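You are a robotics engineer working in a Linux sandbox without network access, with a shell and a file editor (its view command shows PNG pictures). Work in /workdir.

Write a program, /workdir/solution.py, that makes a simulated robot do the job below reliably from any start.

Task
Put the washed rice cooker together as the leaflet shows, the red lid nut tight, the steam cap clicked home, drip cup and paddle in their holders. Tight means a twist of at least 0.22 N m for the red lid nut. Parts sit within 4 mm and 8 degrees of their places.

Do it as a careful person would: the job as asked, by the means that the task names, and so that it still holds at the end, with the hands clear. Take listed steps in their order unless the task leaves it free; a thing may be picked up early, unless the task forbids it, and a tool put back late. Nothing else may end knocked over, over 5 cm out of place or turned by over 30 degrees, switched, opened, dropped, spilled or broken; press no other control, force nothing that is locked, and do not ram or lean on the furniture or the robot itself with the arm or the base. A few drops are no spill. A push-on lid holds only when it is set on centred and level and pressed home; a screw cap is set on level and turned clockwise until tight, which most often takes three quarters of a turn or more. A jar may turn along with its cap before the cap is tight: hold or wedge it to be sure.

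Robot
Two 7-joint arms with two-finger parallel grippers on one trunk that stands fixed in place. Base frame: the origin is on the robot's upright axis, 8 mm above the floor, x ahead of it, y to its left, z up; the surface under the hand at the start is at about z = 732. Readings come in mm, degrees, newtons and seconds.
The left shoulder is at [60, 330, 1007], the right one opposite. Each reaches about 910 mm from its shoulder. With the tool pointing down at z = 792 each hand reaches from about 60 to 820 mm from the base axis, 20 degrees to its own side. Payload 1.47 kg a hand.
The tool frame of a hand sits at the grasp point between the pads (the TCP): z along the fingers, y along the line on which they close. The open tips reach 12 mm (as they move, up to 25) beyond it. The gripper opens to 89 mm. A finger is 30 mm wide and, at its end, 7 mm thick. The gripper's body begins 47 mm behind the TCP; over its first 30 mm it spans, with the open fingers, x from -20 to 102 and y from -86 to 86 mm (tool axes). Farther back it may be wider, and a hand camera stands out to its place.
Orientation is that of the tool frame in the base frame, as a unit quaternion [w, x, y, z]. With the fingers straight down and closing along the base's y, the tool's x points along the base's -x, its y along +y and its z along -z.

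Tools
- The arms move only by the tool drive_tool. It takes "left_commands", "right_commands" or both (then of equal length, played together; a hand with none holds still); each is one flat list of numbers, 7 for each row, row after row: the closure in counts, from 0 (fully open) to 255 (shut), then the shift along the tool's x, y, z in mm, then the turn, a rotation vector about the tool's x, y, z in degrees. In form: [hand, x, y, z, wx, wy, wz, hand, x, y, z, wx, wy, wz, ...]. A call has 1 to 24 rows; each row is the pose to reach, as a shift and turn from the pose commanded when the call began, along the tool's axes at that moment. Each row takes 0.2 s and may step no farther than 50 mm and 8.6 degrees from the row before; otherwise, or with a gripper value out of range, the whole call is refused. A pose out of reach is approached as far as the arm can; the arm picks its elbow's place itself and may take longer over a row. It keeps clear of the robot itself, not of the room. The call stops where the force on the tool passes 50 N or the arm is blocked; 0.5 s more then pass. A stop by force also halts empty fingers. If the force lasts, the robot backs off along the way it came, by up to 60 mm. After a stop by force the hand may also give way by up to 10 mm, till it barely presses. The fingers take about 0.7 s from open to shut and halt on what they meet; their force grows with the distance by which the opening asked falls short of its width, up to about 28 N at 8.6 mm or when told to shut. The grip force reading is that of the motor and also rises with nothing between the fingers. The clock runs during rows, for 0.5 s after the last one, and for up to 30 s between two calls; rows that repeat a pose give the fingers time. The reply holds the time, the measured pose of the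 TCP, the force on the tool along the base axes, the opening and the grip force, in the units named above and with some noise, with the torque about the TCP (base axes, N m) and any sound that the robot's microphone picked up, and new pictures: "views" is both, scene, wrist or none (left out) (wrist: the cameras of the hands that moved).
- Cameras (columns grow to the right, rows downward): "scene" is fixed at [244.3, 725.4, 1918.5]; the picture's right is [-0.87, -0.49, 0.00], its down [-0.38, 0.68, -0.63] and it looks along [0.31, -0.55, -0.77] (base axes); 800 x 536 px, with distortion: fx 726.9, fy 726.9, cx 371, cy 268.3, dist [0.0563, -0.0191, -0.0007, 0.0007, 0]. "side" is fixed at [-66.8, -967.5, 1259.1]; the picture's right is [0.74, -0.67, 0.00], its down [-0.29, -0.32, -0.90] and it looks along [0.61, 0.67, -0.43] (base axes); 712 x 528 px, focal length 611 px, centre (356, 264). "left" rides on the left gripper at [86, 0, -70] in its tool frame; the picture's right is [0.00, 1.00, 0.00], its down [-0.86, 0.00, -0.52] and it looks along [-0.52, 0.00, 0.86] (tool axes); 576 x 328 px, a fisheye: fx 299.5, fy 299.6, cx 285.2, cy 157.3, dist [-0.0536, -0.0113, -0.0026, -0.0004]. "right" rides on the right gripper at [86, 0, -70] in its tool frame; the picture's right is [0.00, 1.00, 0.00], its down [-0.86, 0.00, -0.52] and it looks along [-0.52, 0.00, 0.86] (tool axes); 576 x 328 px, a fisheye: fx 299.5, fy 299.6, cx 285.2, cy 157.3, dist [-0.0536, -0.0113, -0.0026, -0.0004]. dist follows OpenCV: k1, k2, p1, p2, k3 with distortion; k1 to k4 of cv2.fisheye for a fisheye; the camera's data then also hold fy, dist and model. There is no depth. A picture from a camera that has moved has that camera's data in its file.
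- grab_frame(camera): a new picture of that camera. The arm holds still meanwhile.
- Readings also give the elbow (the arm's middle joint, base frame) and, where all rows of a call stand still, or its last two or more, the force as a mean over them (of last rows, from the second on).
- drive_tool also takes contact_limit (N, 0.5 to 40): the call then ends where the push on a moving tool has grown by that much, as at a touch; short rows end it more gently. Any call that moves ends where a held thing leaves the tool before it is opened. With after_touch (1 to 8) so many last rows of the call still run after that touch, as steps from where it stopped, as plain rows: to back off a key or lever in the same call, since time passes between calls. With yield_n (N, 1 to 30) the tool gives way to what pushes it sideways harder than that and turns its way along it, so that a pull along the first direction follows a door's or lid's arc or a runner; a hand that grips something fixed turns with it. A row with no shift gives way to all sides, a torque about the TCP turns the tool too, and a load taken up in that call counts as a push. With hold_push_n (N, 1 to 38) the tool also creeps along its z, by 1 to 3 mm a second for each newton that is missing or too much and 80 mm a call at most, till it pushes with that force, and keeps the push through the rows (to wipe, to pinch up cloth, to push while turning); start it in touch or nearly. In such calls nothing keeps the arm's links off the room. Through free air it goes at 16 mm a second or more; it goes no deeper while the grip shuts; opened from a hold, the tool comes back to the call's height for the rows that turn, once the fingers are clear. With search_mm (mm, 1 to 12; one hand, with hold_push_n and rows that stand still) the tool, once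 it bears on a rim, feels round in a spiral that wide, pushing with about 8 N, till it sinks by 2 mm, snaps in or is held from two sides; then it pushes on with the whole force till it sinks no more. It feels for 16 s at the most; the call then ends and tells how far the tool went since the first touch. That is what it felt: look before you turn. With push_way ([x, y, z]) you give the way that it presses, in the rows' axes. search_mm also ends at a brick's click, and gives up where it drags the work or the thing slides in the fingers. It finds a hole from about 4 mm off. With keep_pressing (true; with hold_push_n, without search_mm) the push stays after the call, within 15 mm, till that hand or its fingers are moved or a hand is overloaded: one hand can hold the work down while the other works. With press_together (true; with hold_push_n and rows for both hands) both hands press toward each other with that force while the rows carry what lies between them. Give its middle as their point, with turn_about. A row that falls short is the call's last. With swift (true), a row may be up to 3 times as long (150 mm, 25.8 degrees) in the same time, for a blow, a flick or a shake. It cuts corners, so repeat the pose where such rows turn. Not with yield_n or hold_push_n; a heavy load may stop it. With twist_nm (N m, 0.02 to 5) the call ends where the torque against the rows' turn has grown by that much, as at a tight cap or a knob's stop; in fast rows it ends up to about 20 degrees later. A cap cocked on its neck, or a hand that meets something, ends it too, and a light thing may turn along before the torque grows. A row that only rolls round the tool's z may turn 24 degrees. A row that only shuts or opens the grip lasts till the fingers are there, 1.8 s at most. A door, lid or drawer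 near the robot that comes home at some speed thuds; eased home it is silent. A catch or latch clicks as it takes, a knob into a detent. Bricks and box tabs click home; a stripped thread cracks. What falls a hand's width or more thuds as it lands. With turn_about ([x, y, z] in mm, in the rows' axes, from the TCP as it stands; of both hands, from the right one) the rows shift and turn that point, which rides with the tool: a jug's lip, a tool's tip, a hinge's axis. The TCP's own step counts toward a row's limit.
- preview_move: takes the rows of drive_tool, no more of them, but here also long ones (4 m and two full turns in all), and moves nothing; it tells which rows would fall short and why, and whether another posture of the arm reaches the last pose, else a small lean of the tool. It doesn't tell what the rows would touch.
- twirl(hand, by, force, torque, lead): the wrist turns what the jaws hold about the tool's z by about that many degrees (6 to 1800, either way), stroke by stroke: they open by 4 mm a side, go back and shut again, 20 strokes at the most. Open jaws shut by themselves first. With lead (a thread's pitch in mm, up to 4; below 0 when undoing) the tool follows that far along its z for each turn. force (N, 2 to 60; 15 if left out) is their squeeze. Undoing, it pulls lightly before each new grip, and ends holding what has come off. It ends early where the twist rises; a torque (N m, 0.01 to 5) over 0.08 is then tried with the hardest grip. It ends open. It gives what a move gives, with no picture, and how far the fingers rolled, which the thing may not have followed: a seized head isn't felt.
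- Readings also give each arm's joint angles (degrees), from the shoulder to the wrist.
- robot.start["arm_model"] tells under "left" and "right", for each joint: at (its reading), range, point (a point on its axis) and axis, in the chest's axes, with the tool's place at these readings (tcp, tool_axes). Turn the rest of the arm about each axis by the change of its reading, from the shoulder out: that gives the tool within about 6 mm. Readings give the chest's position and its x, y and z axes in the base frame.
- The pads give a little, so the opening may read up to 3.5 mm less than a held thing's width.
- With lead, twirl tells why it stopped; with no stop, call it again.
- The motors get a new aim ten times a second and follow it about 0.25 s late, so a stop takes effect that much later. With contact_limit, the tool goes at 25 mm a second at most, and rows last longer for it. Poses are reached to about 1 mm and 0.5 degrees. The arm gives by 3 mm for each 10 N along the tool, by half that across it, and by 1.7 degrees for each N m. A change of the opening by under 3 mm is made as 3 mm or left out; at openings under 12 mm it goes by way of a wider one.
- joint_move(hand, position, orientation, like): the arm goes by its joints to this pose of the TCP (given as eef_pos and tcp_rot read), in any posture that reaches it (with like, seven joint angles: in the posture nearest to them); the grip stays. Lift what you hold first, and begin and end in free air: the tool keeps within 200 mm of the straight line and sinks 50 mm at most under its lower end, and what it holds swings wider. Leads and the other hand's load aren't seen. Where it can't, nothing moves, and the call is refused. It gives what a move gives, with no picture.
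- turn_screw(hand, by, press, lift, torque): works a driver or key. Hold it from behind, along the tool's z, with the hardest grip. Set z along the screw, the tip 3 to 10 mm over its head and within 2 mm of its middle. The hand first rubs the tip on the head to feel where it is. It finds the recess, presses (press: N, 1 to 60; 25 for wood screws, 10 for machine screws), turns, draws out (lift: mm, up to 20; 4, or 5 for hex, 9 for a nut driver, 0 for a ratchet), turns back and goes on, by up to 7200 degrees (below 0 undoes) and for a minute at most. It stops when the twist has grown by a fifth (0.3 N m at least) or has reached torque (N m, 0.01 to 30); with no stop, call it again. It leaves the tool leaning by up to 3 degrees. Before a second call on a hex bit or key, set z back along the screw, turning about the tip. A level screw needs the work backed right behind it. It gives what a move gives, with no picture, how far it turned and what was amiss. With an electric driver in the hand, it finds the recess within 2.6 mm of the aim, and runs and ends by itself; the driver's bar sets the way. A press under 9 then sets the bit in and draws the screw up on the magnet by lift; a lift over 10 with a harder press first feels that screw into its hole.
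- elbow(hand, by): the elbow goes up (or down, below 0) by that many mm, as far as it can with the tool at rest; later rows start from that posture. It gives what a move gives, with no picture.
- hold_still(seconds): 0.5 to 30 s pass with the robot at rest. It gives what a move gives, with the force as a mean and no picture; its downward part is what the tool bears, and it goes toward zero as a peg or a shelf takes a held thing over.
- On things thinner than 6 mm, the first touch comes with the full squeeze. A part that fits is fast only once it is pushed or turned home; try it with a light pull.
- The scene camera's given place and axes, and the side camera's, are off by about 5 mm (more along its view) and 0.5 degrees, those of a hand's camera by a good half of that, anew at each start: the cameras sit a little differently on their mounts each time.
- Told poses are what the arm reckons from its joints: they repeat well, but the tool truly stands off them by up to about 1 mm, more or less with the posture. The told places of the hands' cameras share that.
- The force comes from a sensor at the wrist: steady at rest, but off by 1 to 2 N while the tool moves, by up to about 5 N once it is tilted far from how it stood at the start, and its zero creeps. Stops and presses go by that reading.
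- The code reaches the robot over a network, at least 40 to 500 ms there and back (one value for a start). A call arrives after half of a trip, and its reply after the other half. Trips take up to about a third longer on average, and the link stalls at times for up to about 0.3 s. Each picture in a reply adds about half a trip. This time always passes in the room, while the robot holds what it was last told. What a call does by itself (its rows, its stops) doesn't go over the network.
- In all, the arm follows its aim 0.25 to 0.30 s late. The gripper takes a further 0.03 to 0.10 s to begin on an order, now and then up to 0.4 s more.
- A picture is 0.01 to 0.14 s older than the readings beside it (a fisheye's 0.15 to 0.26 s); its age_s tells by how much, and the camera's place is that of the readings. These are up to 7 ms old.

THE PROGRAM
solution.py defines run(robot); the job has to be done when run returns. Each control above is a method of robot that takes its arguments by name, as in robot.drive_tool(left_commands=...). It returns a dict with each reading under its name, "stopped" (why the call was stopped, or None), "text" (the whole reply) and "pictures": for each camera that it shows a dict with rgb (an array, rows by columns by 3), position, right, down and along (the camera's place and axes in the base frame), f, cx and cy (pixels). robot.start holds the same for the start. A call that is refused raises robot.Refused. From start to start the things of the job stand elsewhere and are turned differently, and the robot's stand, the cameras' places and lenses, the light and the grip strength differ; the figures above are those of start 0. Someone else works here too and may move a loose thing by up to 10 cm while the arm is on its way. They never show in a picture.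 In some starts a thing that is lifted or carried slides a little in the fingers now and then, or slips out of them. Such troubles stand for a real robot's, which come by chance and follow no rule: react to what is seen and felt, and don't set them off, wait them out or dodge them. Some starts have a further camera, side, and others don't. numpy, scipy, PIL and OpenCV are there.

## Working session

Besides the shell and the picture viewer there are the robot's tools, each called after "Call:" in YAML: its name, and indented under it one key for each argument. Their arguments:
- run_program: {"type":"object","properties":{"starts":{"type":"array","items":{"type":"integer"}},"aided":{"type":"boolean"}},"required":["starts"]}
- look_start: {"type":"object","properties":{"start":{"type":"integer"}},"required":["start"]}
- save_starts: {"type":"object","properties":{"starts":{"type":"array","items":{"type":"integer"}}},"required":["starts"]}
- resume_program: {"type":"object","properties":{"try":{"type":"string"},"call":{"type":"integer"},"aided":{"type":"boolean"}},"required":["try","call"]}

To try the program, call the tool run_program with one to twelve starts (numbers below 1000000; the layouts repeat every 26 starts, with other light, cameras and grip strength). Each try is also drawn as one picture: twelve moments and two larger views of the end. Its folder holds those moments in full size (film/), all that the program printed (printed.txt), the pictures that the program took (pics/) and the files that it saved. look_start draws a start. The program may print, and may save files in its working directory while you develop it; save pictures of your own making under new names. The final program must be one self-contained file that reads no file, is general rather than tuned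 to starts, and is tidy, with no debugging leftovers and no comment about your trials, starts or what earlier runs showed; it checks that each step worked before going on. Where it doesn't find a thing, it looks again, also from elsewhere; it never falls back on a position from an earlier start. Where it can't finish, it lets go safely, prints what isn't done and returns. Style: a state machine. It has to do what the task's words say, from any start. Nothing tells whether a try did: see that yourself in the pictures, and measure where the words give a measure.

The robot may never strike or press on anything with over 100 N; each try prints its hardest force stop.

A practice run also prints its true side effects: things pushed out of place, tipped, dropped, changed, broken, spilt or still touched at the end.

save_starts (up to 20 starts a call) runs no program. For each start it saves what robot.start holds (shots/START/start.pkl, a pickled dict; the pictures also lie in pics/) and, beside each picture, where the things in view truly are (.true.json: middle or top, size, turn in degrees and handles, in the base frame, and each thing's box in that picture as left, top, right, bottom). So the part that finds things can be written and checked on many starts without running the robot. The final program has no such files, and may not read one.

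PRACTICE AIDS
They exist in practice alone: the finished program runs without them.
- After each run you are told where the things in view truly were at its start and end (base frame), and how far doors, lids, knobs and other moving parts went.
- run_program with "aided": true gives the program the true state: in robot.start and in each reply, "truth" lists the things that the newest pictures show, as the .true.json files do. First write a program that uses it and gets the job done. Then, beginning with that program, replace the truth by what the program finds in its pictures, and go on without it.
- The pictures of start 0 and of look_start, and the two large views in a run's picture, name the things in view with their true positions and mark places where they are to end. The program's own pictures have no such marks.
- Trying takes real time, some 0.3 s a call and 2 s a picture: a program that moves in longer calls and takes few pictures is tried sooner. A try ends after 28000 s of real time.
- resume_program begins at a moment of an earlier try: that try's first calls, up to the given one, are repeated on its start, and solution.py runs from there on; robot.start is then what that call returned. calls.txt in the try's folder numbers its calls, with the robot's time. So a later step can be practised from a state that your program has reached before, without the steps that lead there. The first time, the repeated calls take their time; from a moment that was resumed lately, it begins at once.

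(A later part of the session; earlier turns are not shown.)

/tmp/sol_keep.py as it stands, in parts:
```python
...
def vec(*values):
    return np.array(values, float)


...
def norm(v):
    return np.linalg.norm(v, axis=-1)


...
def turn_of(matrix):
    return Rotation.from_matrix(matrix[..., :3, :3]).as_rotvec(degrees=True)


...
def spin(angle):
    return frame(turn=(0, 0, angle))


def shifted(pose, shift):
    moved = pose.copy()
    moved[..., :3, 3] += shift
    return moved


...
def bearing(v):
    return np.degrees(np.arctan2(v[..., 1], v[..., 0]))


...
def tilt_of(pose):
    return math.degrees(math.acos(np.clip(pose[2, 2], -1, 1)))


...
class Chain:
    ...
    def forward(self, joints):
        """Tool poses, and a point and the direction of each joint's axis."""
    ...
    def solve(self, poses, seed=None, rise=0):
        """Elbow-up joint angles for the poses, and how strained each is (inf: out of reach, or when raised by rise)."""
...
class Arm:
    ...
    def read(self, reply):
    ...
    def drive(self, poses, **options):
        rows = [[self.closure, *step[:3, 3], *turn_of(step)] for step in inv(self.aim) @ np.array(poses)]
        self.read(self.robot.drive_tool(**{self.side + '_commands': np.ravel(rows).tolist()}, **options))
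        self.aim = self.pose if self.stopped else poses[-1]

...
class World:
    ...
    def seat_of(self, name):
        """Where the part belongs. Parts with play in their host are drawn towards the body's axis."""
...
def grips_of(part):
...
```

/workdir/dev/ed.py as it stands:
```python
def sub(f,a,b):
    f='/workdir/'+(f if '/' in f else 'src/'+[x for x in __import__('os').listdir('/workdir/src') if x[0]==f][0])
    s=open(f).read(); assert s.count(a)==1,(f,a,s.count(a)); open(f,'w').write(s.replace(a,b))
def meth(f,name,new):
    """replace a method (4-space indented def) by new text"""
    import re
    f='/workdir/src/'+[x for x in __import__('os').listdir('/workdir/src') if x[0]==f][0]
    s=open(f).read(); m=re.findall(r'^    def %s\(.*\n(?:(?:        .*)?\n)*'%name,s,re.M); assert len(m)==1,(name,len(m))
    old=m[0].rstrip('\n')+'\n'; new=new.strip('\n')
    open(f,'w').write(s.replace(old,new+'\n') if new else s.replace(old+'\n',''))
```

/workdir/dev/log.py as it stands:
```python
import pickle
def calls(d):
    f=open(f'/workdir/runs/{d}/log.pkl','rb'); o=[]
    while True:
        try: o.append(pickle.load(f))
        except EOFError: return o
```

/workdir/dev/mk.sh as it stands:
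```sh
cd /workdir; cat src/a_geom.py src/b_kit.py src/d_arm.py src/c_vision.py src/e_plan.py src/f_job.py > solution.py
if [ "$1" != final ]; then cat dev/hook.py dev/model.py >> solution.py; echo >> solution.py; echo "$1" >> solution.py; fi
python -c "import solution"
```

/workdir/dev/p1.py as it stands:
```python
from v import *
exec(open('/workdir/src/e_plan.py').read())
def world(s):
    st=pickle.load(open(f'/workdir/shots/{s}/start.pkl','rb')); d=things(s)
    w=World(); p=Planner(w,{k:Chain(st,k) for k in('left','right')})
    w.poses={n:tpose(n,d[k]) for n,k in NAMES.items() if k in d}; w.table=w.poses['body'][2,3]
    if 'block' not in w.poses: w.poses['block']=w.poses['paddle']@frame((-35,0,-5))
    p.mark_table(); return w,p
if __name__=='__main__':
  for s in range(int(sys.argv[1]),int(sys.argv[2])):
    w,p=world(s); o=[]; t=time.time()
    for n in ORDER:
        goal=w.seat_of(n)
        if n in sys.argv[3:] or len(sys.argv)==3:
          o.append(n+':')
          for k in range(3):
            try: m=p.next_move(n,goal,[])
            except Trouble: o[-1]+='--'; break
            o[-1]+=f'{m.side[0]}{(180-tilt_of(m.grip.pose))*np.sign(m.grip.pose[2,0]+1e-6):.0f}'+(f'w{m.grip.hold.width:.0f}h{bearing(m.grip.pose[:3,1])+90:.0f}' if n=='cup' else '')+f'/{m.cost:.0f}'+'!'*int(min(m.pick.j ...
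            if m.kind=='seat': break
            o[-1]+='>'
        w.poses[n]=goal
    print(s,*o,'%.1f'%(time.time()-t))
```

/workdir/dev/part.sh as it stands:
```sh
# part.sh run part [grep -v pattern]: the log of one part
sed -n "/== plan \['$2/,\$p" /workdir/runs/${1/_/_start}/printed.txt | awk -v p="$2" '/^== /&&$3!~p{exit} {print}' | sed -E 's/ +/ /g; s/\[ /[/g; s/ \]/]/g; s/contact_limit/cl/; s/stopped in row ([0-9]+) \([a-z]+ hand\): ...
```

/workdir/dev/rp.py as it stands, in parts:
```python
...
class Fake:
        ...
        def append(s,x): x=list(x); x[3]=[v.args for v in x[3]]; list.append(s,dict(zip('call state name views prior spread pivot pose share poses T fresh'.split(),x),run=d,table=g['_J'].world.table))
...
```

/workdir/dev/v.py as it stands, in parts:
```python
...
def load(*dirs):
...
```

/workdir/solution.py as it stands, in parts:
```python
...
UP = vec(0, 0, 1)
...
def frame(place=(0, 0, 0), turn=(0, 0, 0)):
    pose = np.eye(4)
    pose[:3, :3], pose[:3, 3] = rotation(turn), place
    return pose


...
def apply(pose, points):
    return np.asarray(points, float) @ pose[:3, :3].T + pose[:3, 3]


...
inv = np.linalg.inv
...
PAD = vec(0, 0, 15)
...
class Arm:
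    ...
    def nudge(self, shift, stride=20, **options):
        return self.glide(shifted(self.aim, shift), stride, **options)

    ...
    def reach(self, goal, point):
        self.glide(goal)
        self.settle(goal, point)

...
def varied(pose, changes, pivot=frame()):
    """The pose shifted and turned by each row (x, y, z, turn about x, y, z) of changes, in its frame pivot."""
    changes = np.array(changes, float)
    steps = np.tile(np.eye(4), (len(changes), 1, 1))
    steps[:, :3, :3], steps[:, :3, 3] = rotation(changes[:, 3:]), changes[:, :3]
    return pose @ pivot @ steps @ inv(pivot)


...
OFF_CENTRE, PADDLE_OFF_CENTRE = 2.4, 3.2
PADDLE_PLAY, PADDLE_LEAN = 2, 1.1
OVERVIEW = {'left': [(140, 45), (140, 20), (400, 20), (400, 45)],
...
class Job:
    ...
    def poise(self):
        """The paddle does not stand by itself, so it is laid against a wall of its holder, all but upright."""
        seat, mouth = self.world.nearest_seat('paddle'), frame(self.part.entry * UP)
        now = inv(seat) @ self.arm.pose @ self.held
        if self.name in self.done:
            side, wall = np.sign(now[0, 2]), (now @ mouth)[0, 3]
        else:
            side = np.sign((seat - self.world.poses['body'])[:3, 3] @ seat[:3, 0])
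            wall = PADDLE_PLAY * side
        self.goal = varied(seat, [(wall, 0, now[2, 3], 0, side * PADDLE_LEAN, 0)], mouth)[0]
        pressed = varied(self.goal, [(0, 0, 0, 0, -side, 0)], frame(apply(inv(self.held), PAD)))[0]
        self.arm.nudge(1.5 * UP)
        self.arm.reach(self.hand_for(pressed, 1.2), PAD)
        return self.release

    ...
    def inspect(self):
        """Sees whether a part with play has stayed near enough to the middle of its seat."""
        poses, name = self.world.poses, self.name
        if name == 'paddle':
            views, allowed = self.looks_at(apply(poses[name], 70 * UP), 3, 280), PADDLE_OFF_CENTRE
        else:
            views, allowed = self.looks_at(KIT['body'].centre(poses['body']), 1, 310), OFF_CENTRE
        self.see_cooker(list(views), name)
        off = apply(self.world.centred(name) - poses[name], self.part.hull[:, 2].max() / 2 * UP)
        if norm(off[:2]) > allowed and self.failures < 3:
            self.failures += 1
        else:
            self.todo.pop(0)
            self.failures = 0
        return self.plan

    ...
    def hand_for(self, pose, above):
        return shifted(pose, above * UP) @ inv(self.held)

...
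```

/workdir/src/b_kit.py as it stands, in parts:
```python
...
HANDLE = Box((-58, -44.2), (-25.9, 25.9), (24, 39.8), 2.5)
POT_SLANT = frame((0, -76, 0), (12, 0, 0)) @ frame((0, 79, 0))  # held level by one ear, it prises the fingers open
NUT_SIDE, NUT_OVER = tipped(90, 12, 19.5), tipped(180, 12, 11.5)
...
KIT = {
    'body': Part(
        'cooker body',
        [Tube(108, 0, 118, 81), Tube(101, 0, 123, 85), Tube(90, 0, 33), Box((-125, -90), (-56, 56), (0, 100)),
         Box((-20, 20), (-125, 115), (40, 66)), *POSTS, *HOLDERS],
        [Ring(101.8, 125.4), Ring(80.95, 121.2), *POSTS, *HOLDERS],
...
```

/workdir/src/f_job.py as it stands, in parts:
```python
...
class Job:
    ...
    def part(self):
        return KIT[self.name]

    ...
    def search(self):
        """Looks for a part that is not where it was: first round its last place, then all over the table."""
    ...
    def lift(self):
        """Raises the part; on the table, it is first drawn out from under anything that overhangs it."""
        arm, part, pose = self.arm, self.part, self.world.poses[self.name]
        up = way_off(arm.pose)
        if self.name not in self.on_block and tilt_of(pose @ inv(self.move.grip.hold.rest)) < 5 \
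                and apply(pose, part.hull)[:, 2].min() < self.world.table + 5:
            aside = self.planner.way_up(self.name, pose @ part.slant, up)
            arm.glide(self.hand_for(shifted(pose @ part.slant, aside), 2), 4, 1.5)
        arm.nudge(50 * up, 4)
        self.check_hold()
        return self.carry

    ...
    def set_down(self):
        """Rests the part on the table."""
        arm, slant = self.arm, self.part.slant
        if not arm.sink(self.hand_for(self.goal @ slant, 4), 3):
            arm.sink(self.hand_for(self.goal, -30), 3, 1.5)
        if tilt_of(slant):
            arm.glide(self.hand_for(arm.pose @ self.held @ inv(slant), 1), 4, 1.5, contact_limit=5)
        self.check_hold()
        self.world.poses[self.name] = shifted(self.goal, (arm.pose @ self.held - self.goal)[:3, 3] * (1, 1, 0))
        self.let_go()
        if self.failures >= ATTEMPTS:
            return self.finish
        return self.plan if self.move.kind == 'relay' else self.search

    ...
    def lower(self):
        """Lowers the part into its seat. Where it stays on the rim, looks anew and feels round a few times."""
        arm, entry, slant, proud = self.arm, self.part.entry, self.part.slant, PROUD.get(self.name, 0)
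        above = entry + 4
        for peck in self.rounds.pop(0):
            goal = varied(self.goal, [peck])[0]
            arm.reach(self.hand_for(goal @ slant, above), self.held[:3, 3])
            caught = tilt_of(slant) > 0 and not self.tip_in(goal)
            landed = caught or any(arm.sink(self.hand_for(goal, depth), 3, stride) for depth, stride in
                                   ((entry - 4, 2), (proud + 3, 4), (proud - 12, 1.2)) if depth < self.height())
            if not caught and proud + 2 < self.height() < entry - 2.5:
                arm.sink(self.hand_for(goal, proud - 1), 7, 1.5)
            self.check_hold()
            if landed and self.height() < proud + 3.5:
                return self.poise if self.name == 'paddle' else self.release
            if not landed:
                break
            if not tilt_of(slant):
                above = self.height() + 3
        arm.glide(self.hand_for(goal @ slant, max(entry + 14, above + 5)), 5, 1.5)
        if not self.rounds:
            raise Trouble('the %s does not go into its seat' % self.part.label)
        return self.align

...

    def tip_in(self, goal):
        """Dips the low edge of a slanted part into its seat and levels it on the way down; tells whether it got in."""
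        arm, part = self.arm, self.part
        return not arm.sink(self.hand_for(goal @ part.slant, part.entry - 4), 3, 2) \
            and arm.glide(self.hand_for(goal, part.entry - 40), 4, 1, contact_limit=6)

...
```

```bash
cd /workdir; for s in 50 55; do echo "### $s"; awk '/^== poise/{p=1} /^== (insp|check)/{p=0} p||/INSP|track approach/' runs/034_start$s/printed.txt | grep -v "^== " | sed -e 's/stopped in row.*changed.*/TOUCH/; s/  */ /g; s/contact_limit/cl/; s/\. / /g' | cut -c1-120 | tail -n +3; done; grep -B12 -A3 "did not close" runs/034_start55/printed.txt | sed -e 's/  */ /g' | cut -c1-150
```

```text
### 50
 .73 r [255 -1.3 0 -0.7 0 0 0 ] [ 717.5 -264.1 903.4] F [ 0 0.2 -0.3] T0.00 w 20.3 
 .74 r [255 2 0.2 -3 -0 -0 -0.1] [ 717.4 -266.2 903.4] F [0 1.8 0.4] T0.02 w 20.3 
 .75 r [255 0.5 0.1 -0.7 -0 0 -0 ] [ 717 -268 902.9] F [0.3 2.6 0.1] T0.05 w 20.3 
 .76 r [255 -0.4 -0.1 0.3 0 0.2 -0 ] [ 716.9 -267.8 902.8] F [0.1 1.5 0.4] T0.02 w 20.3 
 .77 r [255 -0.3 -0.2 0.2 0 -0 0 ] [ 716.9 -267.8 902.8] F [ 0.3 1.2 -0.2] T0.03 w 20.3 
 .78 r [255 -0.3 -0.2 0.2 0 -0 0 ] [ 717.3 -267.4 903.8] F [ 0.4 0.2 -0.2] T0.04 w 20.3 
 .79 r [157 0 0 0 0 0 0.] [ 717.3 -267.6 903.5] F [-0.2 0.1 -0.1] T-0.03 w 34.5 
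 .80 r [157 -43 -0.1 -21.3 0 0 0 ] [ 717.3 -267.4 951.6] F [-0.1 0.2 -0.1] T-0.03 w 34.5 
 INSP paddle est [ -0.5 -132.4] tilt 1.7 true [ -1.9 -132.6] 2
 track approach paddle 0.59 d [ 0.6 0.5 -0.1] [-0 0 0.1] err [1.1 0.9 2.4] yaw 0.4 tilt 1.7/2 | prior err [0.5 0.3 2.5] 
 .102 r [255 -1.4 0 -0.6 -0 -0 0 ] [ 718.9 -266.8 906.5] F [ 0.1 0.2 -0.3] T0.00 w 20.9 
 .103 r [255 -1.3 -0.1 0.7 -0.8 1.4 -0.5] [ 718.6 -265.1 907.4] F [0.1 0.3 0 ] T0.00 w 20.9 
 .104 r [255 0.1 -0.3 -0.3 0 -0 0 ] [ 719.7 -265.4 908 ] F [-0.2 0.8 0 ] T-0.01 w 20.9 
 .105 r [255 0.3 0.4 0.1 -0 0.1 0.2] [ 719.2 -265.2 907.9] F [ 0 1.5 -0.3] T-0.01 w 20.9 
 .106 r [157 0 0 0 -0 -0 0.] [ 719.3 -265.8 908.2] F [0.1 0.2 0.3] T0.00 w 34.5 
 .107 r [157 -42.9 0.1 -21.5 -0 -0 0 ] [ 719.1 -265.7 954.7] F [0.3 0.3 0 ] T0.02 w 34.5 
 INSP paddle est [ 0.1 -132.4] tilt 1.2 true [ -0.9 -132.7] 1
 track approach paddle 0.59 d [ 0.4 0.3 -0.2] [-0 0 0.1] err [0.3 0.4 2.4] yaw -0.9 tilt 1.2/1 | prior err [-0.1 0.1 2.6
 .127 r [255 -1.4 0 -0.6 -0 -0 -0 ] [ 719.7 -266.2 905.8] F [-0.1 0.3 -0.2] T-0.02 w 20.9 
 .128 r [255 -0.2 0.5 -0 0.1 1.1 0.1] [ 719.2 -266 905.9] F [ 0 1.8 -0.1] T-0.06 w 20.9 
 .129 r [255 -0.1 0.3 -0.7 -0.1 0.2 -0.1] [ 718.5 -266 906.8] F [-0.3 2.3 -0.8] T-0.06 w 20.9 
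 .130 r [255 0.4 -0.2 -0.3 0 0 0 ] [ 718.4 -266.6 906.9] F [-0.3 2.6 -0.2] T0.02 w 20.9 
 .131 r [157 0 -0 0 0 0 0.] [ 718.8 -267.7 906.7] F [0.2 0.2 0.1] T0.02 w 34.5 
 .132 r [157 -42.8 0 -21.7 0 0 0 ] [ 718.8 -267.8 954.8] F [-0.1 0.1 0.1] T-0.01 w 34.5 
 INSP paddle est [ 1.1 -133.2] tilt 2.0 true [ 0.1 -133.7] 2
 track approach paddle 0.68 d [0.2 0.6 0 ] [-0 -0 0.] err [0.4 0.8 2.3] yaw -0.9 tilt 2.0/2 | prior err [0.1 0.3 2.3] ya
 .159 r [255 -1.4 0 -0.6 -0 0 0 ] [ 719.6 -268.4 905.8] F [ 0 0.1 -0.2] T-0.01 w 20.9 
 .160 r [255 -0.8 1.9 0.9 -0.1 1.9 -0 ] [ 718.3 -266.3 906.3] F [ 0.3 2.1 -0.2] T-0.03 w 20.9 
 .161 r [255 -0.3 -0.1 -0.6 0 -0 -0 ] [ 718.5 -266.5 906.8] F [-0.3 2.2 -0.6] T-0.04 w 20.9 
 .162 r [157 0 0 0 0 -0 -0.] [ 718.6 -267.4 907 ] F [0 0.2 0.1] T-0.01 w 34.5 
 .163 r [157 -42.9 0 -21.6 0 -0 -0 ] [ 718.5 -267.8 955.3] F [ 0 0.2 -0.2] T-0.01 w 34.5 
 INSP paddle est [ -0.4 -132.8] tilt 1.6 true [ -1.9 -132.6] 2
### 55
 track approach paddle 1.00 d [-0.4 0.5 0.2] [ 0 -0 -0.1] err [-0 0.5 -0.5] yaw 0.6 tilt 88.2/88 | prior err [ 0.3 0 -0.
 .118 r [255 -1.2 0 -0.9 0 -0 0 ] [ 660.7 -396.4 904.1] F [0.7 1.6 0 ] T0.11 w 20.3 
 .119 r [255 2.6 0.1 -2.5 0.3 -0.4 -0 ] [ 659.4 -398.9 904 ] F [ 1.5 3.5 -0.4] T0.15 w 20.3 
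 .120 r [255 0.2 -0.6 -0.4 -0.3 0.4 0 ] [ 659.9 -399.6 904.1] F [ 1.2 4.5 -0.1] T0.19 w 20.3 
 .121 r [157 0 0 0 -0 -0 -0.] [ 660 -400.7 904.3] F [ 0.6 1.5 -0.4] T0.09 w 33.9 
 .122 r [157 -39.3 0.2 -27.6 -0 -0 -0 ] [ 659.8 -400.9 951.8] F [ 0.5 1.7 -0.3] T0.08 w 33.9 
 INSP paddle est [ 0.3 -134.4] tilt 3.4 true [ 0.7 -134.6] 3
 track approach paddle 0.96 d [-0 0.2 0.3] [0 0 0.6] err [0.5 0 0.1] yaw 1.1 tilt 3.4/3 | prior err [ 0.5 -0.2 -0.2] yaw
 .143 r [255 -0.4 0 -1.4 -0 0 -0 ] [ 663.9 -377.1 932.2] F [ 0.2 -0.3 0 ] T-0.02 w 21.1 
 .144 r [255 4.8 -0.2 -1.1 0.3 -3 0.9] [ 665.2 -371.7 932.8] F [0.4 1.1 0.1] T0.03 w 21.1 
 .145 r [255 -0.3 -0.5 0.4 0.1 -0.5 0.2] [ 664.6 -371.3 932.6] F [0.8 2.2 0.2] T0.06 w 21.1 
 .146 r [255 -0.5 0.1 0.3 -0 -0 -0 ] [ 664.4 -371.7 932.2] F [0.5 2.5 0.7] T0.07 w 21.1 
 .147 r [255 -0.3 0.1 -0.1 -0 -0 -0 ] [ 664.3 -371.8 932.2] F [0.5 2.3 0.6] T0.07 w 21.1 
 .148 r [255 -0.2 0.2 -0.1 -0 -0 -0 ] [ 664.6 -372 932.2] F [-0.2 2.5 0.1] T0.07 w 21.1 
 .149 r [157 0 0 0 -0 -0 -0.] [ 664.1 -374.1 932.3] F [ 0 -0.5 0.4] T-0.02 w 33.9 
 .150 r [157 -16.5 0 -45.1 -0 -0 -0 ] [ 664 -373.1 980.3] F [ 0.4 -0.6 0 ] T-0.04 w 33.9 
 INSP paddle est [ 0.2 -133.2] tilt 1.7 true [ 0.5 -133.6] 2
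 track approach paddle 1.00 d [0.4 0.4 0.2] [0 0 0.] err [0.6 0.4 0.4] yaw 0.3 tilt 1.7/2 | prior err [ 0.2 -0 0.2] yaw 
 .173 r [255 -0.5 0 -1.4 -0 0 0 ] [ 664.1 -373.1 933 ] F [ 0.2 -0.5 -0.1] T-0.03 w 21.1 
 .174 r [255 2 -0.6 0.5 -0 -1.8 0.1] [ 663.8 -370.8 931.7] F [ 0.2 1.5 -0.4] T-0.01 w 21.1 
 .175 r [255 -0.5 -0.1 -0.2 -0 -0.5 0.1] [ 663.7 -370 931.7] F [ 0.1 2.5 -0.7] T-0.03 w 21.1 
 .176 r [255 -0.8 0.1 0 0.1 -0.2 0.1] [ 663.4 -369.9 932.5] F [ 0.7 2.8 -0.1] T0.07 w 21.1 
 .177 r [255 -0.6 0.2 0.4 0 -0 0 ] [ 664.1 -370.9 932.6] F [-0.4 3 0 ] T0.06 w 21.1 
 .178 r [255 -0.1 -0.2 0.3 -0.2 -0 -0.1] [ 663.9 -371.7 932.5] F [0.1 3.1 0.7] T-0.03 w 21.1 
 .179 r [255 0.2 -0.1 0.1 -0 -0 0 ] [ 663.9 -371.7 932.5] F [0.1 3 0.8] T-0.03 w 21.1 
 .180 r [157 0 0 0 -0 -0 0.] [ 663.3 -373.9 931.4] F [ 0 -0.2 0.2] T-0.02 w 33.9 
 .181 r [157 -17 0.2 -44.9 -0 -0 0 ] [ 663.3 -373.9 979.8] F [ 0 -0.6 0 ] T-0.02 w 33.9 
 INSP paddle est [ 0.3 -133.6] tilt 2.5 true [ 0.5 -133.6] 2
 track approach paddle 0.98 d [0.1 0.1 0.4] [0 0 0.1] err [ 0.6 -0.3 0.5] yaw 0.5 tilt 2.5/2 | prior err [ 0.4 -0.4 0.1]
 .202 r [255 -0.5 0 -1.4 -0 0 0 ] [ 664.4 -375.5 932.4] F [ 0.1 -0.2 0 ] T-0.02 w 21.1 
 .203 r [255 2.4 -0.6 -0.5 0.2 -2.3 0.1] [ 664.2 -372.1 932.4] F [ 0.3 1.6 -0.5] T0.03 w 21.1 
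 .204 r [255 -0.3 0.1 -0.1 0.1 -0.5 -0 ] [ 664.7 -371.2 932.6] F [0.2 2.4 0 ] T0.06 w 21.1 
 .205 r [255 -0.7 -0.2 0.3 -0 -0.1 0.1] [ 664.4 -371.5 932.6] F [ 0.7 2.7 -0.3] T0.07 w 21.1 
 .206 r [255 -0.5 -0 0.2 0 -0 0 ] [ 664.3 -371.7 932.6] F [ 0.8 2.9 -0.4] T0.04 w 21.1 
 .207 r [255 -0.3 0 0.1 -0 -0.1 0.1] [ 664.4 -372.6 932.5] F [ 0.6 3.3 -0.3] T-0.01 w 21.1 
 .208 r [157 0 -0 0 -0 -0 0.] [ 664.2 -374.3 933.2] F [-0.1 -0.6 0.3] T-0.02 w 33.9 
 .209 r [157 -16.9 -0.1 -44.9 -0 -0 0 ] [ 663.4 -374.2 980.6] F [-0.1 -0.5 0.2] T-0.02 w 33.9 
 INSP paddle est [ -0.3 -133.4] tilt 2.2 true [ 0.5 -133.6] 2
 .52 r J [ 31 35 -1 88 -12 79 155] [ 533.7 -108.5 840. ] F [-0.4 -0.5 0. ] T-0.01 w 88.8 
 track approach paddle 1.00 d [ 0.1 0.8 -0. ] [-0. 0. 0.2] err [-0.4 0.1 -0. ] yaw 0.2 tilt 88.2/88 | prior err [-0.3 -0.8 -0. ] yaw 0.0 tilt 88.2/88
== grasp ['paddle'] call 54 t 100 cpu 15
 .55 r [157. -0. 0. 0. 0. 0. 0.] [ 533.6 -108.3 840.4] F [-0.2 -0.5 0.1] T-0.02 w 33.9 
 .56 r [157. -6.2 0.7 36.5 0.1 0. -0.2] [ 528.8 -116. 804.7] F [ 0.2 -0.5 0. ] T-0.04 w 33.9 
 .57 r [157. 0.4 0.2 0.3 -0. -0. 0. ] [ 527.5 -117.1 804.1] F [-0.1 -0.7 -0.3] T-0.03 w 33.9 
 .58 r [157. -0.4 -0.2 -0.5 0. 0. 0. ] [ 528.4 -116. 804.3] F [-0.3 -0.8 -0.2] T-0.03 w 33.9 
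 .59 r [157. -12.1 0. 26. 0. 0. 0. ] {'contact_limit': 4} [ 528.2 -116.2 775.6] F [-0.1 -0.8 0.2] T-0.04 w 33.9 
 .60 r [157. -3.4 -0. 7.3 0. 0. 0. ] {'contact_limit': 3} [ 528.7 -115.5 772.5] F [-0.4 -0.6 0.5] T-0.02 w 33.9 stopped in row 7 (right hand): the for
 .61 r [157. -2.1 -0. 4.4 0. -0. -0. ] {'contact_limit': 3} [ 528.3 -116.3 772.4] F [-0.4 -0.4 0.4] T-0.02 w 33.9 stopped in row 4 (right hand): the f
 .62 r [157. 0.6 0. -1.4 0. -0. -0. ] [ 528.5 -116.3 773.4] F [-0.2 -0.6 -0.2] T-0.03 w 33.9 
 .63 r [255. 0. 0. 0. -0. 0. 0.] [ 528.5 -116.3 773.3] F [-0.2 -0.5 -0.1] T-0.03 w 0.0 
Trouble: the fingers did not close on the rice paddle
== recover ['paddle'] call 63 t 114 cpu 15
 .64 r [157. 0. 0. 0. -0. 0. 0.] [ 528.5 -116.3 773.3] F [-0.2 -0.5 -0.2] T-0.03 w 33.9 
 .65 r [157. 19.1 0.1 -40.7 0. 0. 0. ] [ 528.1 -116.6 818.7] F [-0.1 -0.8 -0.1] T-0.04 w 33.9 
```

```bash
cd /workdir/dev; cat > /tmp/e.py <<'EOF'
from ed import *
sub('f','''        pressed = varied(self.goal, [(0, 0, 0, 0, -side, 0)], frame(apply(inv(self.held), PAD)))[0]
        self.arm.nudge(1.5 * UP)
        self.arm.reach(self.hand_for(pressed, 1.2), PAD)
''','''        self.arm.nudge(1.5 * UP)
        self.arm.reach(self.hand_for(self.goal, 1), self.held[:3, 3])
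''')
sub('f',"PADDLE_PLAY, PADDLE_LEAN = 2, 1.1","PADDLE_PLAY, PADDLE_LEAN = 2, .9")
EOF
PYTHONPATH=. python /tmp/e.py; cd ..; bash dev/mk.sh "_ONLY=['paddle']; PADDLE_OFF_CENTRE=0"; sed -i 's/self.failures < 3:/self.failures < 6:/' solution.py
```

```text
(no output)
```

Call:
run_program:
  starts: [50,55]
  aided: true

```text
start 50: the program ran to its end; ended at 466 s after 258 calls; force stops 0; side effects: none; picture: runs/035_start50/film.png
truly, at the start (base frame, mm): rice cooker body middle [709.0, -108.0, 819.0], turned -89.0 degrees; inner pot middle [824.0, 177.0, 800.0], turned -107.0 degrees; steaming insert middle [604.0, 144.0, 775.0], turned -86.0 degrees; grey sealing gasket middle [581.0, -387.0, 751.0], turned -75.0 degrees; steel pressure plate middle [825.0, -363.0, 771.0], turned -90.0 degrees; cream lid shell middle [683.0, -609.0, 764.0], turned -88.0 degrees; pressure weight middle [641.0, 269.0, 758.0], turned -76.0 degrees; red float pin middle [509.0, 387.0, 764.0], turned -95.0 degrees; drip cup middle [891.0, -491.0, 768.0], turned -98.0 degrees; rice paddle middle [580.0, 355.0, 832.0], turned -95.0 degrees; red lid nut middle [461.0, 217.0, 756.0], turned -93.0 degrees; black steam cap middle [510.0, 342.0, 767.0], turned -95.0 degrees
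truly, at the end (base frame, mm): rice cooker body middle [709.0, -108.0, 819.0], turned -89.0 degrees; inner pot middle [824.0, 177.0, 800.0], turned -107.0 degrees; steaming insert middle [604.0, 144.0, 775.0], turned -86.0 degrees; grey sealing gasket middle [581.0, -387.0, 751.0], turned -75.0 degrees; steel pressure plate middle [825.0, -363.0, 771.0], turned -90.0 degrees; cream lid shell middle [683.0, -609.0, 764.0], turned -88.0 degrees; pressure weight middle [641.0, 269.0, 758.0], turned -76.0 degrees; red float pin middle [509.0, 387.0, 764.0], turned -95.0 degrees; drip cup middle [891.0, -491.0, 768.0], turned -98.0 degrees; rice paddle middle [718.0, -243.0, 857.0], turned 1.0 degrees; red lid nut middle [461.0, 217.0, 756.0], turned -93.0 degrees; black steam cap middle [510.0, 342.0, 767.0], turned -95.0 degrees; draining block middle [546.0, 358.0, 765.0], turned -95.0 degrees
--------------------------------------------------------------------------------------------------------------------------------------------------------------------------------------------------------------------------------------------------------------------------------------------------------------------------------------------------------------------------------------------------------------------------------------------------------------------------------------------------------------------------------------------------------------------------------------------------------------------------------------------------------------------------------------------------------------------------------------------------------------------------------------------------------------------------------------------------------------------------------------------------------------------------------------------------------------------------------------------------------------------------------------------------------------------------------------------------------------------------------------------------------------------------------------------------------------------------------------------------------------------------------------------------------------------------------------------------------------------------------------------------------------------------------------------------------------------------------------------------------------------------------------------------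-------------------------------------------------------------------------------------------------------------------------------------------------------------------------------------------------------------------------------------------------------------------------------------------------------------------------------------------------------------------------------------------------------------------------------------------------------------------------------------------------------------------------------------------------------------------------------------------------------------------------------------------------------------------------------------------------------------------------------------------------------------------------------------------------------------------------------------------------------------------------------------------------------------------------------------------------------------------------------------------------------------------------------------------------

start 55: the program ran to its end; ended at 417 s after 236 calls; force stops 0; side effects: none; picture: runs/035_start55/film.png
truly, at the start (base frame, mm): rice cooker body middle [674.0, -238.0, 817.0], turned -98.0 degrees; inner pot middle [835.0, 19.0, 799.0], turned -99.0 degrees; steaming insert middle [614.0, 25.0, 774.0], turned -106.0 degrees; grey sealing gasket middle [469.0, -468.0, 750.0], turned -101.0 degrees; steel pressure plate middle [776.0, -526.0, 769.0], turned -99.0 degrees; cream lid shell middle [514.0, -705.0, 763.0], turned -100.0 degrees; pressure weight middle [693.0, 123.0, 756.0], turned -71.0 degrees; red float pin middle [602.0, 288.0, 763.0], turned -95.0 degrees; drip cup middle [690.0, -666.0, 767.0], turned -73.0 degrees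; rice paddle middle [674.0, 257.0, 830.0], turned -95.0 degrees; red lid nut middle [539.0, 179.0, 755.0], turned -109.0 degrees; black steam cap middle [604.0, 243.0, 766.0], turned -95.0 degrees
truly, at the end (base frame, mm): rice cooker body middle [674.0, -238.0, 817.0], turned -98.0 degrees; inner pot middle [835.0, 19.0, 799.0], turned -99.0 degrees; steaming insert middle [614.0, 25.0, 774.0], turned -106.0 degrees; grey sealing gasket middle [469.0, -468.0, 750.0], turned -101.0 degrees; steel pressure plate middle [776.0, -526.0, 769.0], turned -99.0 degrees; cream lid shell middle [514.0, -705.0, 763.0], turned -100.0 degrees; pressure weight middle [693.0, 123.0, 756.0], turned -71.0 degrees; red float pin middle [603.0, 288.0, 763.0], turned -95.0 degrees; drip cup middle [690.0, -666.0, 767.0], turned -73.0 degrees; rice paddle middle [664.0, -373.0, 855.0], turned -8.0 degrees; red lid nut middle [539.0, 179.0, 755.0], turned -109.0 degrees; black steam cap middle [604.0, 243.0, 766.0], turned -95.0 degrees
-------------------------------------------------------------------------------------------------------------------------------------------------------------------------------------------------------------------------------------------------------------------------------------------------------------------------------------------------------------------------------------------------------------------------------------------------------------------------------------------------------------------------------------------------------------------------------------------------------------------------------------------------------------------------------------------------------------------------------------------------------------------------------------------------------------------------------------------------------------------------------------------------------------------------------------------------------------------------------------------------------------------------------------------------------------------------------------------------------------------------------------------------------------------------------------------------------------------------------------------------------------------------------------------------------------------------------------------------------------------------------------------------------------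--------------------------------------------------------------------------------------------------------------------------------------------------------------------------------------------------------------------------------------------------------------------------------------------------------------------------------------------------------------------------------------------------------------------------------------------------------------------------------------------------------------------------------------------------------------------------------------------------------------------------------------------------------------------------------------------------------------------------------------------------------------------------------------------------------------------------------------------------------------------------------------------------------------------------------------------------------------------------------------------------------------------------------------------------------------------------------------------------------------------------------------------------------------------------------------
```

```bash
cd /workdir; grep -h "INSP\|Trouble\|Error" runs/035*/printed.txt | cut -c1-150; bash dev/part.sh 032_49 pot "^ \.[0-9]* . \[\(0\|180\) " 170 | head -40
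```

```text
   INSP paddle est [  -0.8 -132.9] tilt 1.7 true [  -1.9 -132.6] 2
   INSP paddle est [   0.  -132.5] tilt 1.5 true [  -0.9 -132.7] 1
   INSP paddle est [  -0.7 -132.8] tilt 1.9 true [  -1.9 -133.6] 2
   INSP paddle est [   1.7 -132.3] tilt 1.2 true [   0.1 -132.7] 1
   INSP paddle est [  -0.7 -132.3] tilt 1.5 true [  -1.9 -132.6] 1
   INSP paddle est [  -0.5 -131.9] tilt 1.1 true [  -0.9 -132.7] 1
   INSP paddle est [  -0.7 -132.1] tilt 1.3 true [  -1.9 -132.6] 1
   INSP paddle est [  -0.  -132.6] tilt 0.9 true [   0.4 -132.6] 1
   INSP paddle est [   0.3 -132.9] tilt 1.4 true [   0.4 -132.6] 1
   INSP paddle est [  -0.1 -132.7] tilt 1.0 true [   0.4 -132.6] 1
   INSP paddle est [  -0.2 -132.9] tilt 1.1 true [   0.4 -132.6] 1
   INSP paddle est [  -0.2 -132.9] tilt 1.0 true [   0.4 -132.6] 1
   INSP paddle est [   0.2 -132.8] tilt 1.1 true [   0.4 -132.6] 1
   INSP paddle est [  -0.1 -133. ] tilt 1.3 true [   0.4 -132.6] 1
== plan ['pot'] call 24 t 29
 .25 r J [-21 -39 0 139 0 60 -1] [399.1 -460.6 1080.2] F [-0.9 -0.8 -0.3] T0.06 w 88.7 
 move left seat w 12 lean 50 cost 9.3 [8. 53. -3. 69. -62. 31. 87.] [28. 25. -2. 108. -85. 22. 106.]
== approach ['pot'] call 25 t 47
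 .26 l J [10 45 -5 75 -57 33 83] [840.2 297.7 927.4] F [-0.7 2.8 -0.2] T-0.30 w 88.7 
 track approach pot 0.94 d [-1.3 -0.4 -1.] [0 0. -0.1] err [0.8 1.1 -0.6] yaw -0.4 tilt 0.0/0 | prior err [2.1 1.4 0.5] yaw -0.3 tilt 0.0/0
== grasp ['pot'] call 28 t 52
 .29 l [180. 0 0. 0 0. 0 0.] [840.2 297.6 927.4] F [-0.6 2.6 -0.1] T-0.27 w 26.0 
 .30 l [180. -11.5 -0.4 33.2 -0.1 0 0.1] [855.1 308. 897.4] F [-0.3 2.6 -0.2] T-0.26 w 26.0 
 .31 l [180. -22.6 0 18.9 0 0 0.] {'cl': 4} [854.8 307.9 867.1] F [-0.9 2.5 -0.2] T-0.27 w 26.0 
 .32 l [180. -5.5 0 4.6 0 0 0.] {'cl': 3} [855.2 307.4 865.4] F [-0.5 2.6 0.5] T-0.25 w 26.0 TOUCH7
 .33 l [180. -4.2 0 3.5 0 0 0.] {'cl': 3} [855.2 307.3 865.4] F [-0.7 2.7 0.8] T-0.26 w 26.0 TOUCH5
 .34 l [180. 0 0. 0 0 0 -0.] [855.2 307.3 865.4] F [-0.9 3. 0.5] T-0.27 w 25.7 
 .35 l [255. 0 0. 0 0. 0 -0.] [855. 306.9 865.4] F [0 2. -0.1] T-0.29 w 12.7 
 .36 l [255. 27.8 26.4 -23.7 7.6 -0.2 9.2] [869.6 285.7 902.1] F [-0.8 2.6 -4.9] T-0.28 w 13.3 
 .37 l [255. 37.5 -10.4 -31.4 0 0 0.] [869.9 285.6 951.7] F [-0.7 2.8 -4.8] T-0.30 w 13.3 
== carry ['pot'] call 37 t 70
 .38 l [255. 67.5 -18.8 -56.5 0.1 -0.3 0.1] [869.2 285.5 1041.2] F [-0.4 2.6 -4.7] T-0.25 w 13.3 
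 .39 l [255. -131.5 85.3 -280.2 -20.8 6.1 17.4] [672.5 40.7 1104.] F [-0.7 2.4 -4.7] T-0.26 w 14.9 
 .40 l [255. -30. 8.3 25.1 0 0 0.] {'cl': 8} [672.3 41.1 1063.9] F [-0.6 2.2 -4.7] T-0.24 w 14.9 
== align ['pot'] call 40 t 80
 track see_held pot 0.20 d [-1.9 0.2 0.4] [0.5 -1.3 -1.7] err [1.7 -13.7 17.1] yaw 0.6 tilt 10.8/21 | prior err [1.3 -12.7 17.4] yaw -1.1 tilt 11.8/21
 hunt pot 0.94 err [0.3 0.5 0.1] yaw -0.5 tilt 21.1/21
 track sight body 0.65 d [-0.5 3.5 0.2] [0 0 -0.8] err [0.1 4.7 1.2] yaw -0.9 tilt 0.0/0 | prior err [0.9 1.2 1.] yaw -0.2 tilt 0.0/0
 .43 l [255. -0.1 -5.9 2.4 -7.1 -0.1 -6.2] [673.6 47.3 1064.4] F [-0.7 1.9 -0.5] T-0.21 w 0.0 stopped in row 5 (left hand): the held thing left the tool; the comman
Trouble: the left arm was stopped on its way: stopped in row 5 (left hand): the held thing left the tool; the commanded pose is now the measured one
== recover ['pot'] call 43 t 83
 .44 l [180. 0 0 0 0 0 -0.] [673.4 46.9 1064.6] F [-0.5 1.9 -0.4] T-0.22 w 26.0 
 .45 l [180. 34.2 -2.1 -29.2 0 0 -0.] [673.6 47.1 1110.2] F [-0.8 2. -0.3] T-0.22 w 26.0 
== search ['pot'] call 45 t 86
 .46 l J [-21 -39 0 139 0 60 -1] [399.5 459.8 1080.3] F [-0.3 1.1 0.2] T-0.04 w 26.0 
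 .47 r J [26 29 0 73 0 56 0] [691.7 -25.3 1044.8] F [-0.2 -0.5 0.1] T0.03 w 88.7 
 .48 r J [25 29 1 78 0 50 0] [691.1 -21. 1012.6] F [-0.1 3.5 7.1] T-0.09 w 88.7 
 .51 r J [52 9 -1 100 -59 63 95] [557.5 19.2 1104.6] F [-0.3 -0.1 0.2] T0.03 w 88.7 
 .52 r J [51 17 -2 110 -70 53 113] [557.5 19.2 965.2] F [-0.5 -0.5 0.3] T0.09 w 88.7 
 .55 r J [29 3 -3 145 -1 -23 1] [563.8 -86.9 965.3] F [-0.2 -0.9 0.3] T0.08 w 88.7 
 track follow body 0.70 d [-0.3 -3.7 -0.2] [0 0 0.6] err [0.1 0.8 1.] yaw -0.3 tilt 0.0/0 | prior err [0.1 4.7 1.2] yaw -0.9 tilt 0.0/0
 track follow block 0.98 d [-1.5 2.2 0.1] [0 0. -0.1] err [1. 3.8 0.5] yaw -0.4 tilt 0.0/0 | prior err [2.6 1.8 0.5] yaw -0.3 tilt 0.0/0
 track sight pot 0.32 d [-0.1 0.6 -0.8] [0 0 0.7] err [-0.4 14.4 -64.1] yaw -1.2 tilt 0.0/35 | prior err [-0.3 13.8 -63.3] yaw -1.9 tilt 0.0/35
 find pot 0.87 err [0.6 0.7 0.] yaw 0.4 tilt 34.8/35 propped
```

```bash
cd /workdir/dev; cat > g1.py <<'EOF'
import sys,glob,re
from log import calls
import numpy as np
for d in sorted(sum([glob.glob('/workdir/runs/%s*'%a) for a in sys.argv[1:]],[])):
    L=open(d+'/printed.txt').read().split('\n'); on=False; w=[]; lean=None; t=None
    for l in L:
        if l.startswith('   move') and lean is None: lean=l.split()[1]+l.split()[6]
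        if l.startswith("== grasp ['pot"): on=True
        if on:
            m=re.match(r"\s+\.(\d+) . \[\s*255.* w (\S+)",l)
            if m: w.append(m[2]); n=int(m[1])
            if 'see_held' in l: t=re.search(r'tilt \S+/(\d+)',l)[1]; break
            if 'Trouble' in l and w: break
    import pickle
    f=open(d+'/log.pkl','rb')
    for i in range(n-1): k,kw,r=pickle.load(f)
    print(d[-11:],lean,' '.join(w),'tilt',t,'grip',max(r['left_grasp_force'],r['right_grasp_force']))
EOF
python g1.py 031 032
```

```text
031_start12 left40 12.9 13.2 13.2 13.2 13.5 13.5 tilt 14 grip 20.2
031_start19 left60 12.7 13.2 13.2 13.2 13.2 tilt 14 grip 28.0
031_start29 right40 12.8 13.2 13.2 14.0 14.0 tilt 17 grip 21.7
031_start40 left50 12.9 13.5 0.0 tilt None grip 21.3
032_start49 left50 12.7 13.3 13.3 13.3 14.9 14.9 tilt 21 grip 20.1
032_start50 left40 12.8 13.3 13.3 13.3 13.3 13.3 13.3 tilt 13 grip 28.4
032_start51 left40 12.8 13.1 13.1 13.1 13.1 13.1 13.1 tilt 13 grip 27.4
032_start54 left50 12.8 13.2 13.2 13.2 13.2 13.2 tilt 13 grip 28.1
032_start55 right40 12.8 13.1 13.1 13.1 13.1 tilt 13 grip 27.7
032_start56 left50 13.2 13.2 13.2 13.2 13.2 13.2 tilt 13 grip 25.2
032_start57 left40 12.7 13.3 13.3 13.3 13.3 13.3 tilt 13 grip 28.4
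032_start58 left50 13.3 13.3 13.3 13.3 13.3 13.3 tilt 13 grip 28.1
032_start59 left40 12.9 13.3 13.3 13.3 13.3 13.3 tilt 13 grip 24.9
032_start60 left40 13.3 13.3 13.3 13.3 13.3 13.3 tilt 13 grip 27.6
```

```bash
cd /workdir/dev; cat > /tmp/e.py <<'EOF'
from ed import *
meth('d','glide','''
    def glide(self, goal, stride=20, twist=6, point=vec(0, 0, 0), **options):
        """Goes to goal with point (tool frame) on a straight line; tells whether it got there without a stop."""
        start = self.aim
        shift, turn = apply(goal, point) - apply(start, point), turn_of(inv(start) @ goal)
        count = max(1, math.ceil(max(norm((goal - start)[:3, 3]) / stride, norm(turn) / twist)))
        poses = [shifted(start @ frame(point, turn * t), shift * t) @ frame(-point)
                 for t in np.arange(1, count + 1) / count]
        for first in range(0, count, 24):
            self.drive(poses[first:first + 24], **options)
            if self.stopped:
                return False
        return True
''')
sub('b',"POT_SLANT = frame((0, -76, 0), (12, 0, 0))","POT_SLANT = frame((0, -73, 0), (22, 0, 0))")
sub('f',"arm.glide(self.hand_for(shifted(pose @ part.slant, aside), 2), 4, 1.5)","self.rock(shifted(pose @ part.slant, aside), 2)")
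sub('f',"arm.glide(self.hand_for(arm.pose @ self.held @ inv(slant), 1), 4, 1.5, contact_limit=5)","self.rock(arm.pose @ self.held @ inv(slant), 1, contact_limit=5)")
sub('f',"arm.glide(self.hand_for(goal @ slant, max(entry + 14, above + 5)), 5, 1.5)","self.rock(goal @ slant, max(entry + 14, above + 5))")
sub('f',"and arm.glide(self.hand_for(goal, part.entry - 40), 4, 1, contact_limit=6)","and self.rock(goal, part.entry - 40, contact_limit=6)")
sub('f','''    def tip_in(self, goal):''','''    def rock(self, pose, above, **options):
        """Eases the part to that much above pose, its low edge on a straight line; tells whether it got there."""
        hull = self.part.hull
        edge = apply(self.held, hull[apply(self.part.slant, hull)[:, 2].argmin()])
        return self.arm.glide(self.hand_for(pose, above), 5, 1.2, edge, **options)

    def tip_in(self, goal):''')
EOF
PYTHONPATH=. python /tmp/e.py; cd ..; bash dev/mk.sh "_ONLY=['pot']"; cd dev; timeout 550 python p1.py 0 26 pot 2>&1 | cut -c1-150
```

```text
0 pot:l50/10 1.7
1 pot:l50/10! 1.5
2 pot:l60/14 1.6
3 pot:r50/13! 1.7
4 pot:-- 1.7
5 pot:l50/10 1.8
6 pot:l60/13 1.7
7 pot:l50/10! 1.7
8 pot:l50/10! 1.7
9 pot:l30/7 1.6
10 pot:l50/10! 1.6
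11 pot:l60/13! 1.6
12 pot:l50/10! 1.7
13 pot:l50/11! 1.6
14 pot:-- 1.5
15 pot:l50/10! 1.6
16 pot:l50/11! 1.7
17 pot:l60/13 1.6
18 pot:l50/10! 1.6
19 pot:-- 1.5
20 pot:l50/9 1.7
21 pot:l50/10! 1.6
22 pot:l50/10! 1.6
23 pot:l60/13 1.5
24 pot:l50/11! 1.6
25 pot:l40/7 1.6
```

```bash
cd /workdir/dev; cat p1.py
```

```text
from v import *
exec(open('/workdir/src/e_plan.py').read())
def world(s):
    st=pickle.load(open(f'/workdir/shots/{s}/start.pkl','rb')); d=things(s)
    w=World(); p=Planner(w,{k:Chain(st,k) for k in('left','right')})
    w.poses={n:tpose(n,d[k]) for n,k in NAMES.items() if k in d}; w.table=w.poses['body'][2,3]
    if 'block' not in w.poses: w.poses['block']=w.poses['paddle']@frame((-35,0,-5))
    p.mark_table(); return w,p
if __name__=='__main__':
  for s in range(int(sys.argv[1]),int(sys.argv[2])):
    w,p=world(s); o=[]; t=time.time()
    for n in ORDER:
        goal=w.seat_of(n)
        if n in sys.argv[3:] or len(sys.argv)==3:
          o.append(n+':')
          for k in range(3):
            try: m=p.next_move(n,goal,[])
            except Trouble: o[-1]+='--'; break
            o[-1]+=f'{m.side[0]}{(180-tilt_of(m.grip.pose))*np.sign(m.grip.pose[2,0]+1e-6):.0f}'+(f'w{m.grip.hold.width:.0f}h{bearing(m.grip.pose[:3,1])+90:.0f}' if n=='cup' else '')+f'/{m.cost:.0f}'+'!'*int(min(m.pick.joints[5],m.put.joints[5])<10); w.poses[n]=m.put.pose
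            if m.kind=='seat': break
            o[-1]+='>'
        w.poses[n]=goal
    print(s,*o,'%.1f'%(time.time()-t))
```

```bash
cd /workdir/dev; cat > p4.py <<'EOF'
from p1 import *
for s in map(int,sys.argv[1:]):
    w,p=world(s); P=KIT['pot']; print('start',s,w.poses['pot'][:2,3].round(),round(bearing(w.poses['pot'][:3,0])),w.poses['body'][:2,3].round())
    for side in ('left','right'):
      c=p.chains[side]
      for g in grips_of(P):
        row=[]
        for pose,rise in((w.poses['pot'],50),(w.seat_of('pot'),127)):
          for turn in (0,180):
            o=[]
            for sl in (0,12,22):
                h=shifted(pose@spin(turn)@frame((0,-79+sl/4,0),(sl,0,0))@frame((0,79,0))@g.pose,rise*UP*(sl>0)); j,st=c.solve([h]); r=norm(c.forward(j)[1][0,5]-c.shoulder)
                o.append('%3.0f/%3.0f'%(r,j[0,5]) if np.isfinite(st[0]) else '  -    ')
            if any(x.strip()!='-' for x in o): row.append(('pick ' if rise==50 else 'put ')+' '.join(o))
        if row and row[0][1]=='i': print(side[0],'%3.0f'%((180-tilt_of(g.pose))*np.sign(g.pose[2,0]+1e-6)),' | '.join(row))
EOF
python p4.py 4 19 12
```

```text
start 4 [872.  48.] -12 [ 677. -238.]
l  40 pick 630/ 25 639/ 38   -     | put 589/ 28   -       -    
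l  50 pick 606/  4 612/ 17 620/ 25 | put 574/ 21 616/ 47   -    
l  60 pick 595/-12 606/  3 610/ 13 | put 571/ 21 594/ 37 619/ 48
l  70 pick 597/-26 630/ -3 617/  8 | put 565/ 29 580/ 33 599/ 40
l  80 pick 612/-38 593/-33 614/ 15 | put 557/ 40 571/ 35 586/ 38
l  90 pick 637/-44 612/-43   -     | put 552/ 54 562/ 42 576/ 41
l  40 pick   -       -     645/ 38
l  50 pick 637/ 19 623/ 15 618/ 14 | put   -       -     642/ 36
l  60 pick 633/  8 612/ -0 604/ -3 | put   -       -     630/ 28
l  70 pick 638/  9 604/-15 600/-18 | put   -     642/ 35 627/ 28
l  80 pick 634/ 20 618/-25 610/-29 | put   -     639/ 38 626/ 34
l  90 pick 628/ 36 646/-30 633/-37 | put   -     639/ 44 628/ 43
r  40 pick 641/ 42   -       -     | put 408/  4 453/ 35 485/ 48
r  50 pick 623/ 31   -       -     | put 429/  7 423/ 24 450/ 37
r  60 pick 615/ 29 636/ 44   -     | put 410/ 19 414/ 19 428/ 30
r  70 pick 612/ 34 625/ 41 645/ 49 | put 381/ 36 408/ 22 415/ 29
r  80 pick 609/ 42 618/ 43 634/ 46 | put   -     390/ 32 400/ 34
r  90 pick 610/ 53 613/ 49 626/ 48 | put   -     366/ 46 380/ 44
start 19 [887.  74.] 6 [ 734. -211.]
l  30 pick 645/ 48   -       -     | put 643/ 51   -       -    
l  40 pick 617/ 26 645/ 50   -     | put 614/ 31   -       -    
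l  50 pick 600/ 13 618/ 32 639/ 46 | put 595/ 20 637/ 48   -    
l  60 pick 603/ 11 604/ 24 619/ 34 | put 592/ 17 614/ 35 637/ 47
l  70 pick 602/ 18 600/ 23 608/ 29 | put 590/ 23 601/ 29 618/ 37
l  80 pick 592/ 32 594/ 29 601/ 31 | put 582/ 35 594/ 30 606/ 33
l  90 pick 585/ 47 586/ 41 594/ 39 | put 576/ 48 586/ 37 598/ 36
l  50 pick   -       -     638/ 21
l  60 pick   -     646/ 25 631/ 13
l  70 pick   -     644/ 23 634/ 15 | put   -       -     642/ 26
l  80 pick   -     644/ 28 634/ 25 | put   -       -     641/ 29
l  90 pick   -     645/ 37 634/ 37 | put   -       -     643/ 37
r  60 pick 641/ 11 647/ 27   -     | put 464/ 16 464/ 20 480/ 31
r  70 pick 644/  9 642/ 18   -     | put 439/ 32 459/ 22 467/ 29
r  80 pick 644/ 17 641/ 19 645/ 22 | put 417/ 48 444/ 31 454/ 33
r  90 pick 640/ 31 638/ 27 643/ 25 | put   -     424/ 44 437/ 42
start 12 [856. 116.] -5 [ 678. -170.]
l  30 pick 621/ 35 639/ 51   -     | put 571/ 39   -       -    
l  40 pick 591/ 15 605/ 30 618/ 40 | put 550/ 30 620/ 63   -    
l  50 pick 568/ -3 581/ 14 592/ 24 | put 537/ 28 589/ 52 628/ 67
l  60 pick 556/-19 584/  5 584/ 15 | put 530/ 32 566/ 46 599/ 57
l  70 pick 559/-34 593/  8 586/ 14 | put 523/ 40 549/ 45 576/ 52
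l  80 pick 575/-46 575/ 24 577/ 23 | put 516/ 52 536/ 48 558/ 51
l  90 pick 601/-55 574/-50 561/ 38 | put 515/ 64 525/ 54 543/ 54
l  30 pick   -       -     643/ 48
l  40 pick 632/ 30 620/ 27 611/ 25 | put   -       -     635/ 45
l  50 pick 614/ 15 594/  9 585/  6 | put   -     646/ 52 617/ 36
l  60 pick 615/ 11 596/ -1 570/-10 | put   -     634/ 45 610/ 34
l  70 pick 615/ 17 615/  3 570/-24 | put 646/ 50 627/ 45 607/ 38
l  80 pick 607/ 30 600/ 21 581/-35 | put 645/ 53 625/ 49 607/ 46
l  90 pick 601/ 44   -     603/-42 | put   -     626/ 56 611/ 55
r  50 pick 637/ 31   -       -     | put 470/ -1 433/ 17 454/ 30
r  60 pick 629/ 27 647/ 44   -     | put 361/-39 433/ 11 438/ 22
r  70 pick 626/ 30 636/ 37   -     | put 366/-57 434/ 15 433/ 21
r  80 pick 624/ 38 630/ 39 643/ 42 | put 383/-72 412/ 28 419/ 28
r  90 pick 625/ 48 626/ 44 638/ 43 | put 413/-85 386/ 43 397/ 40
```

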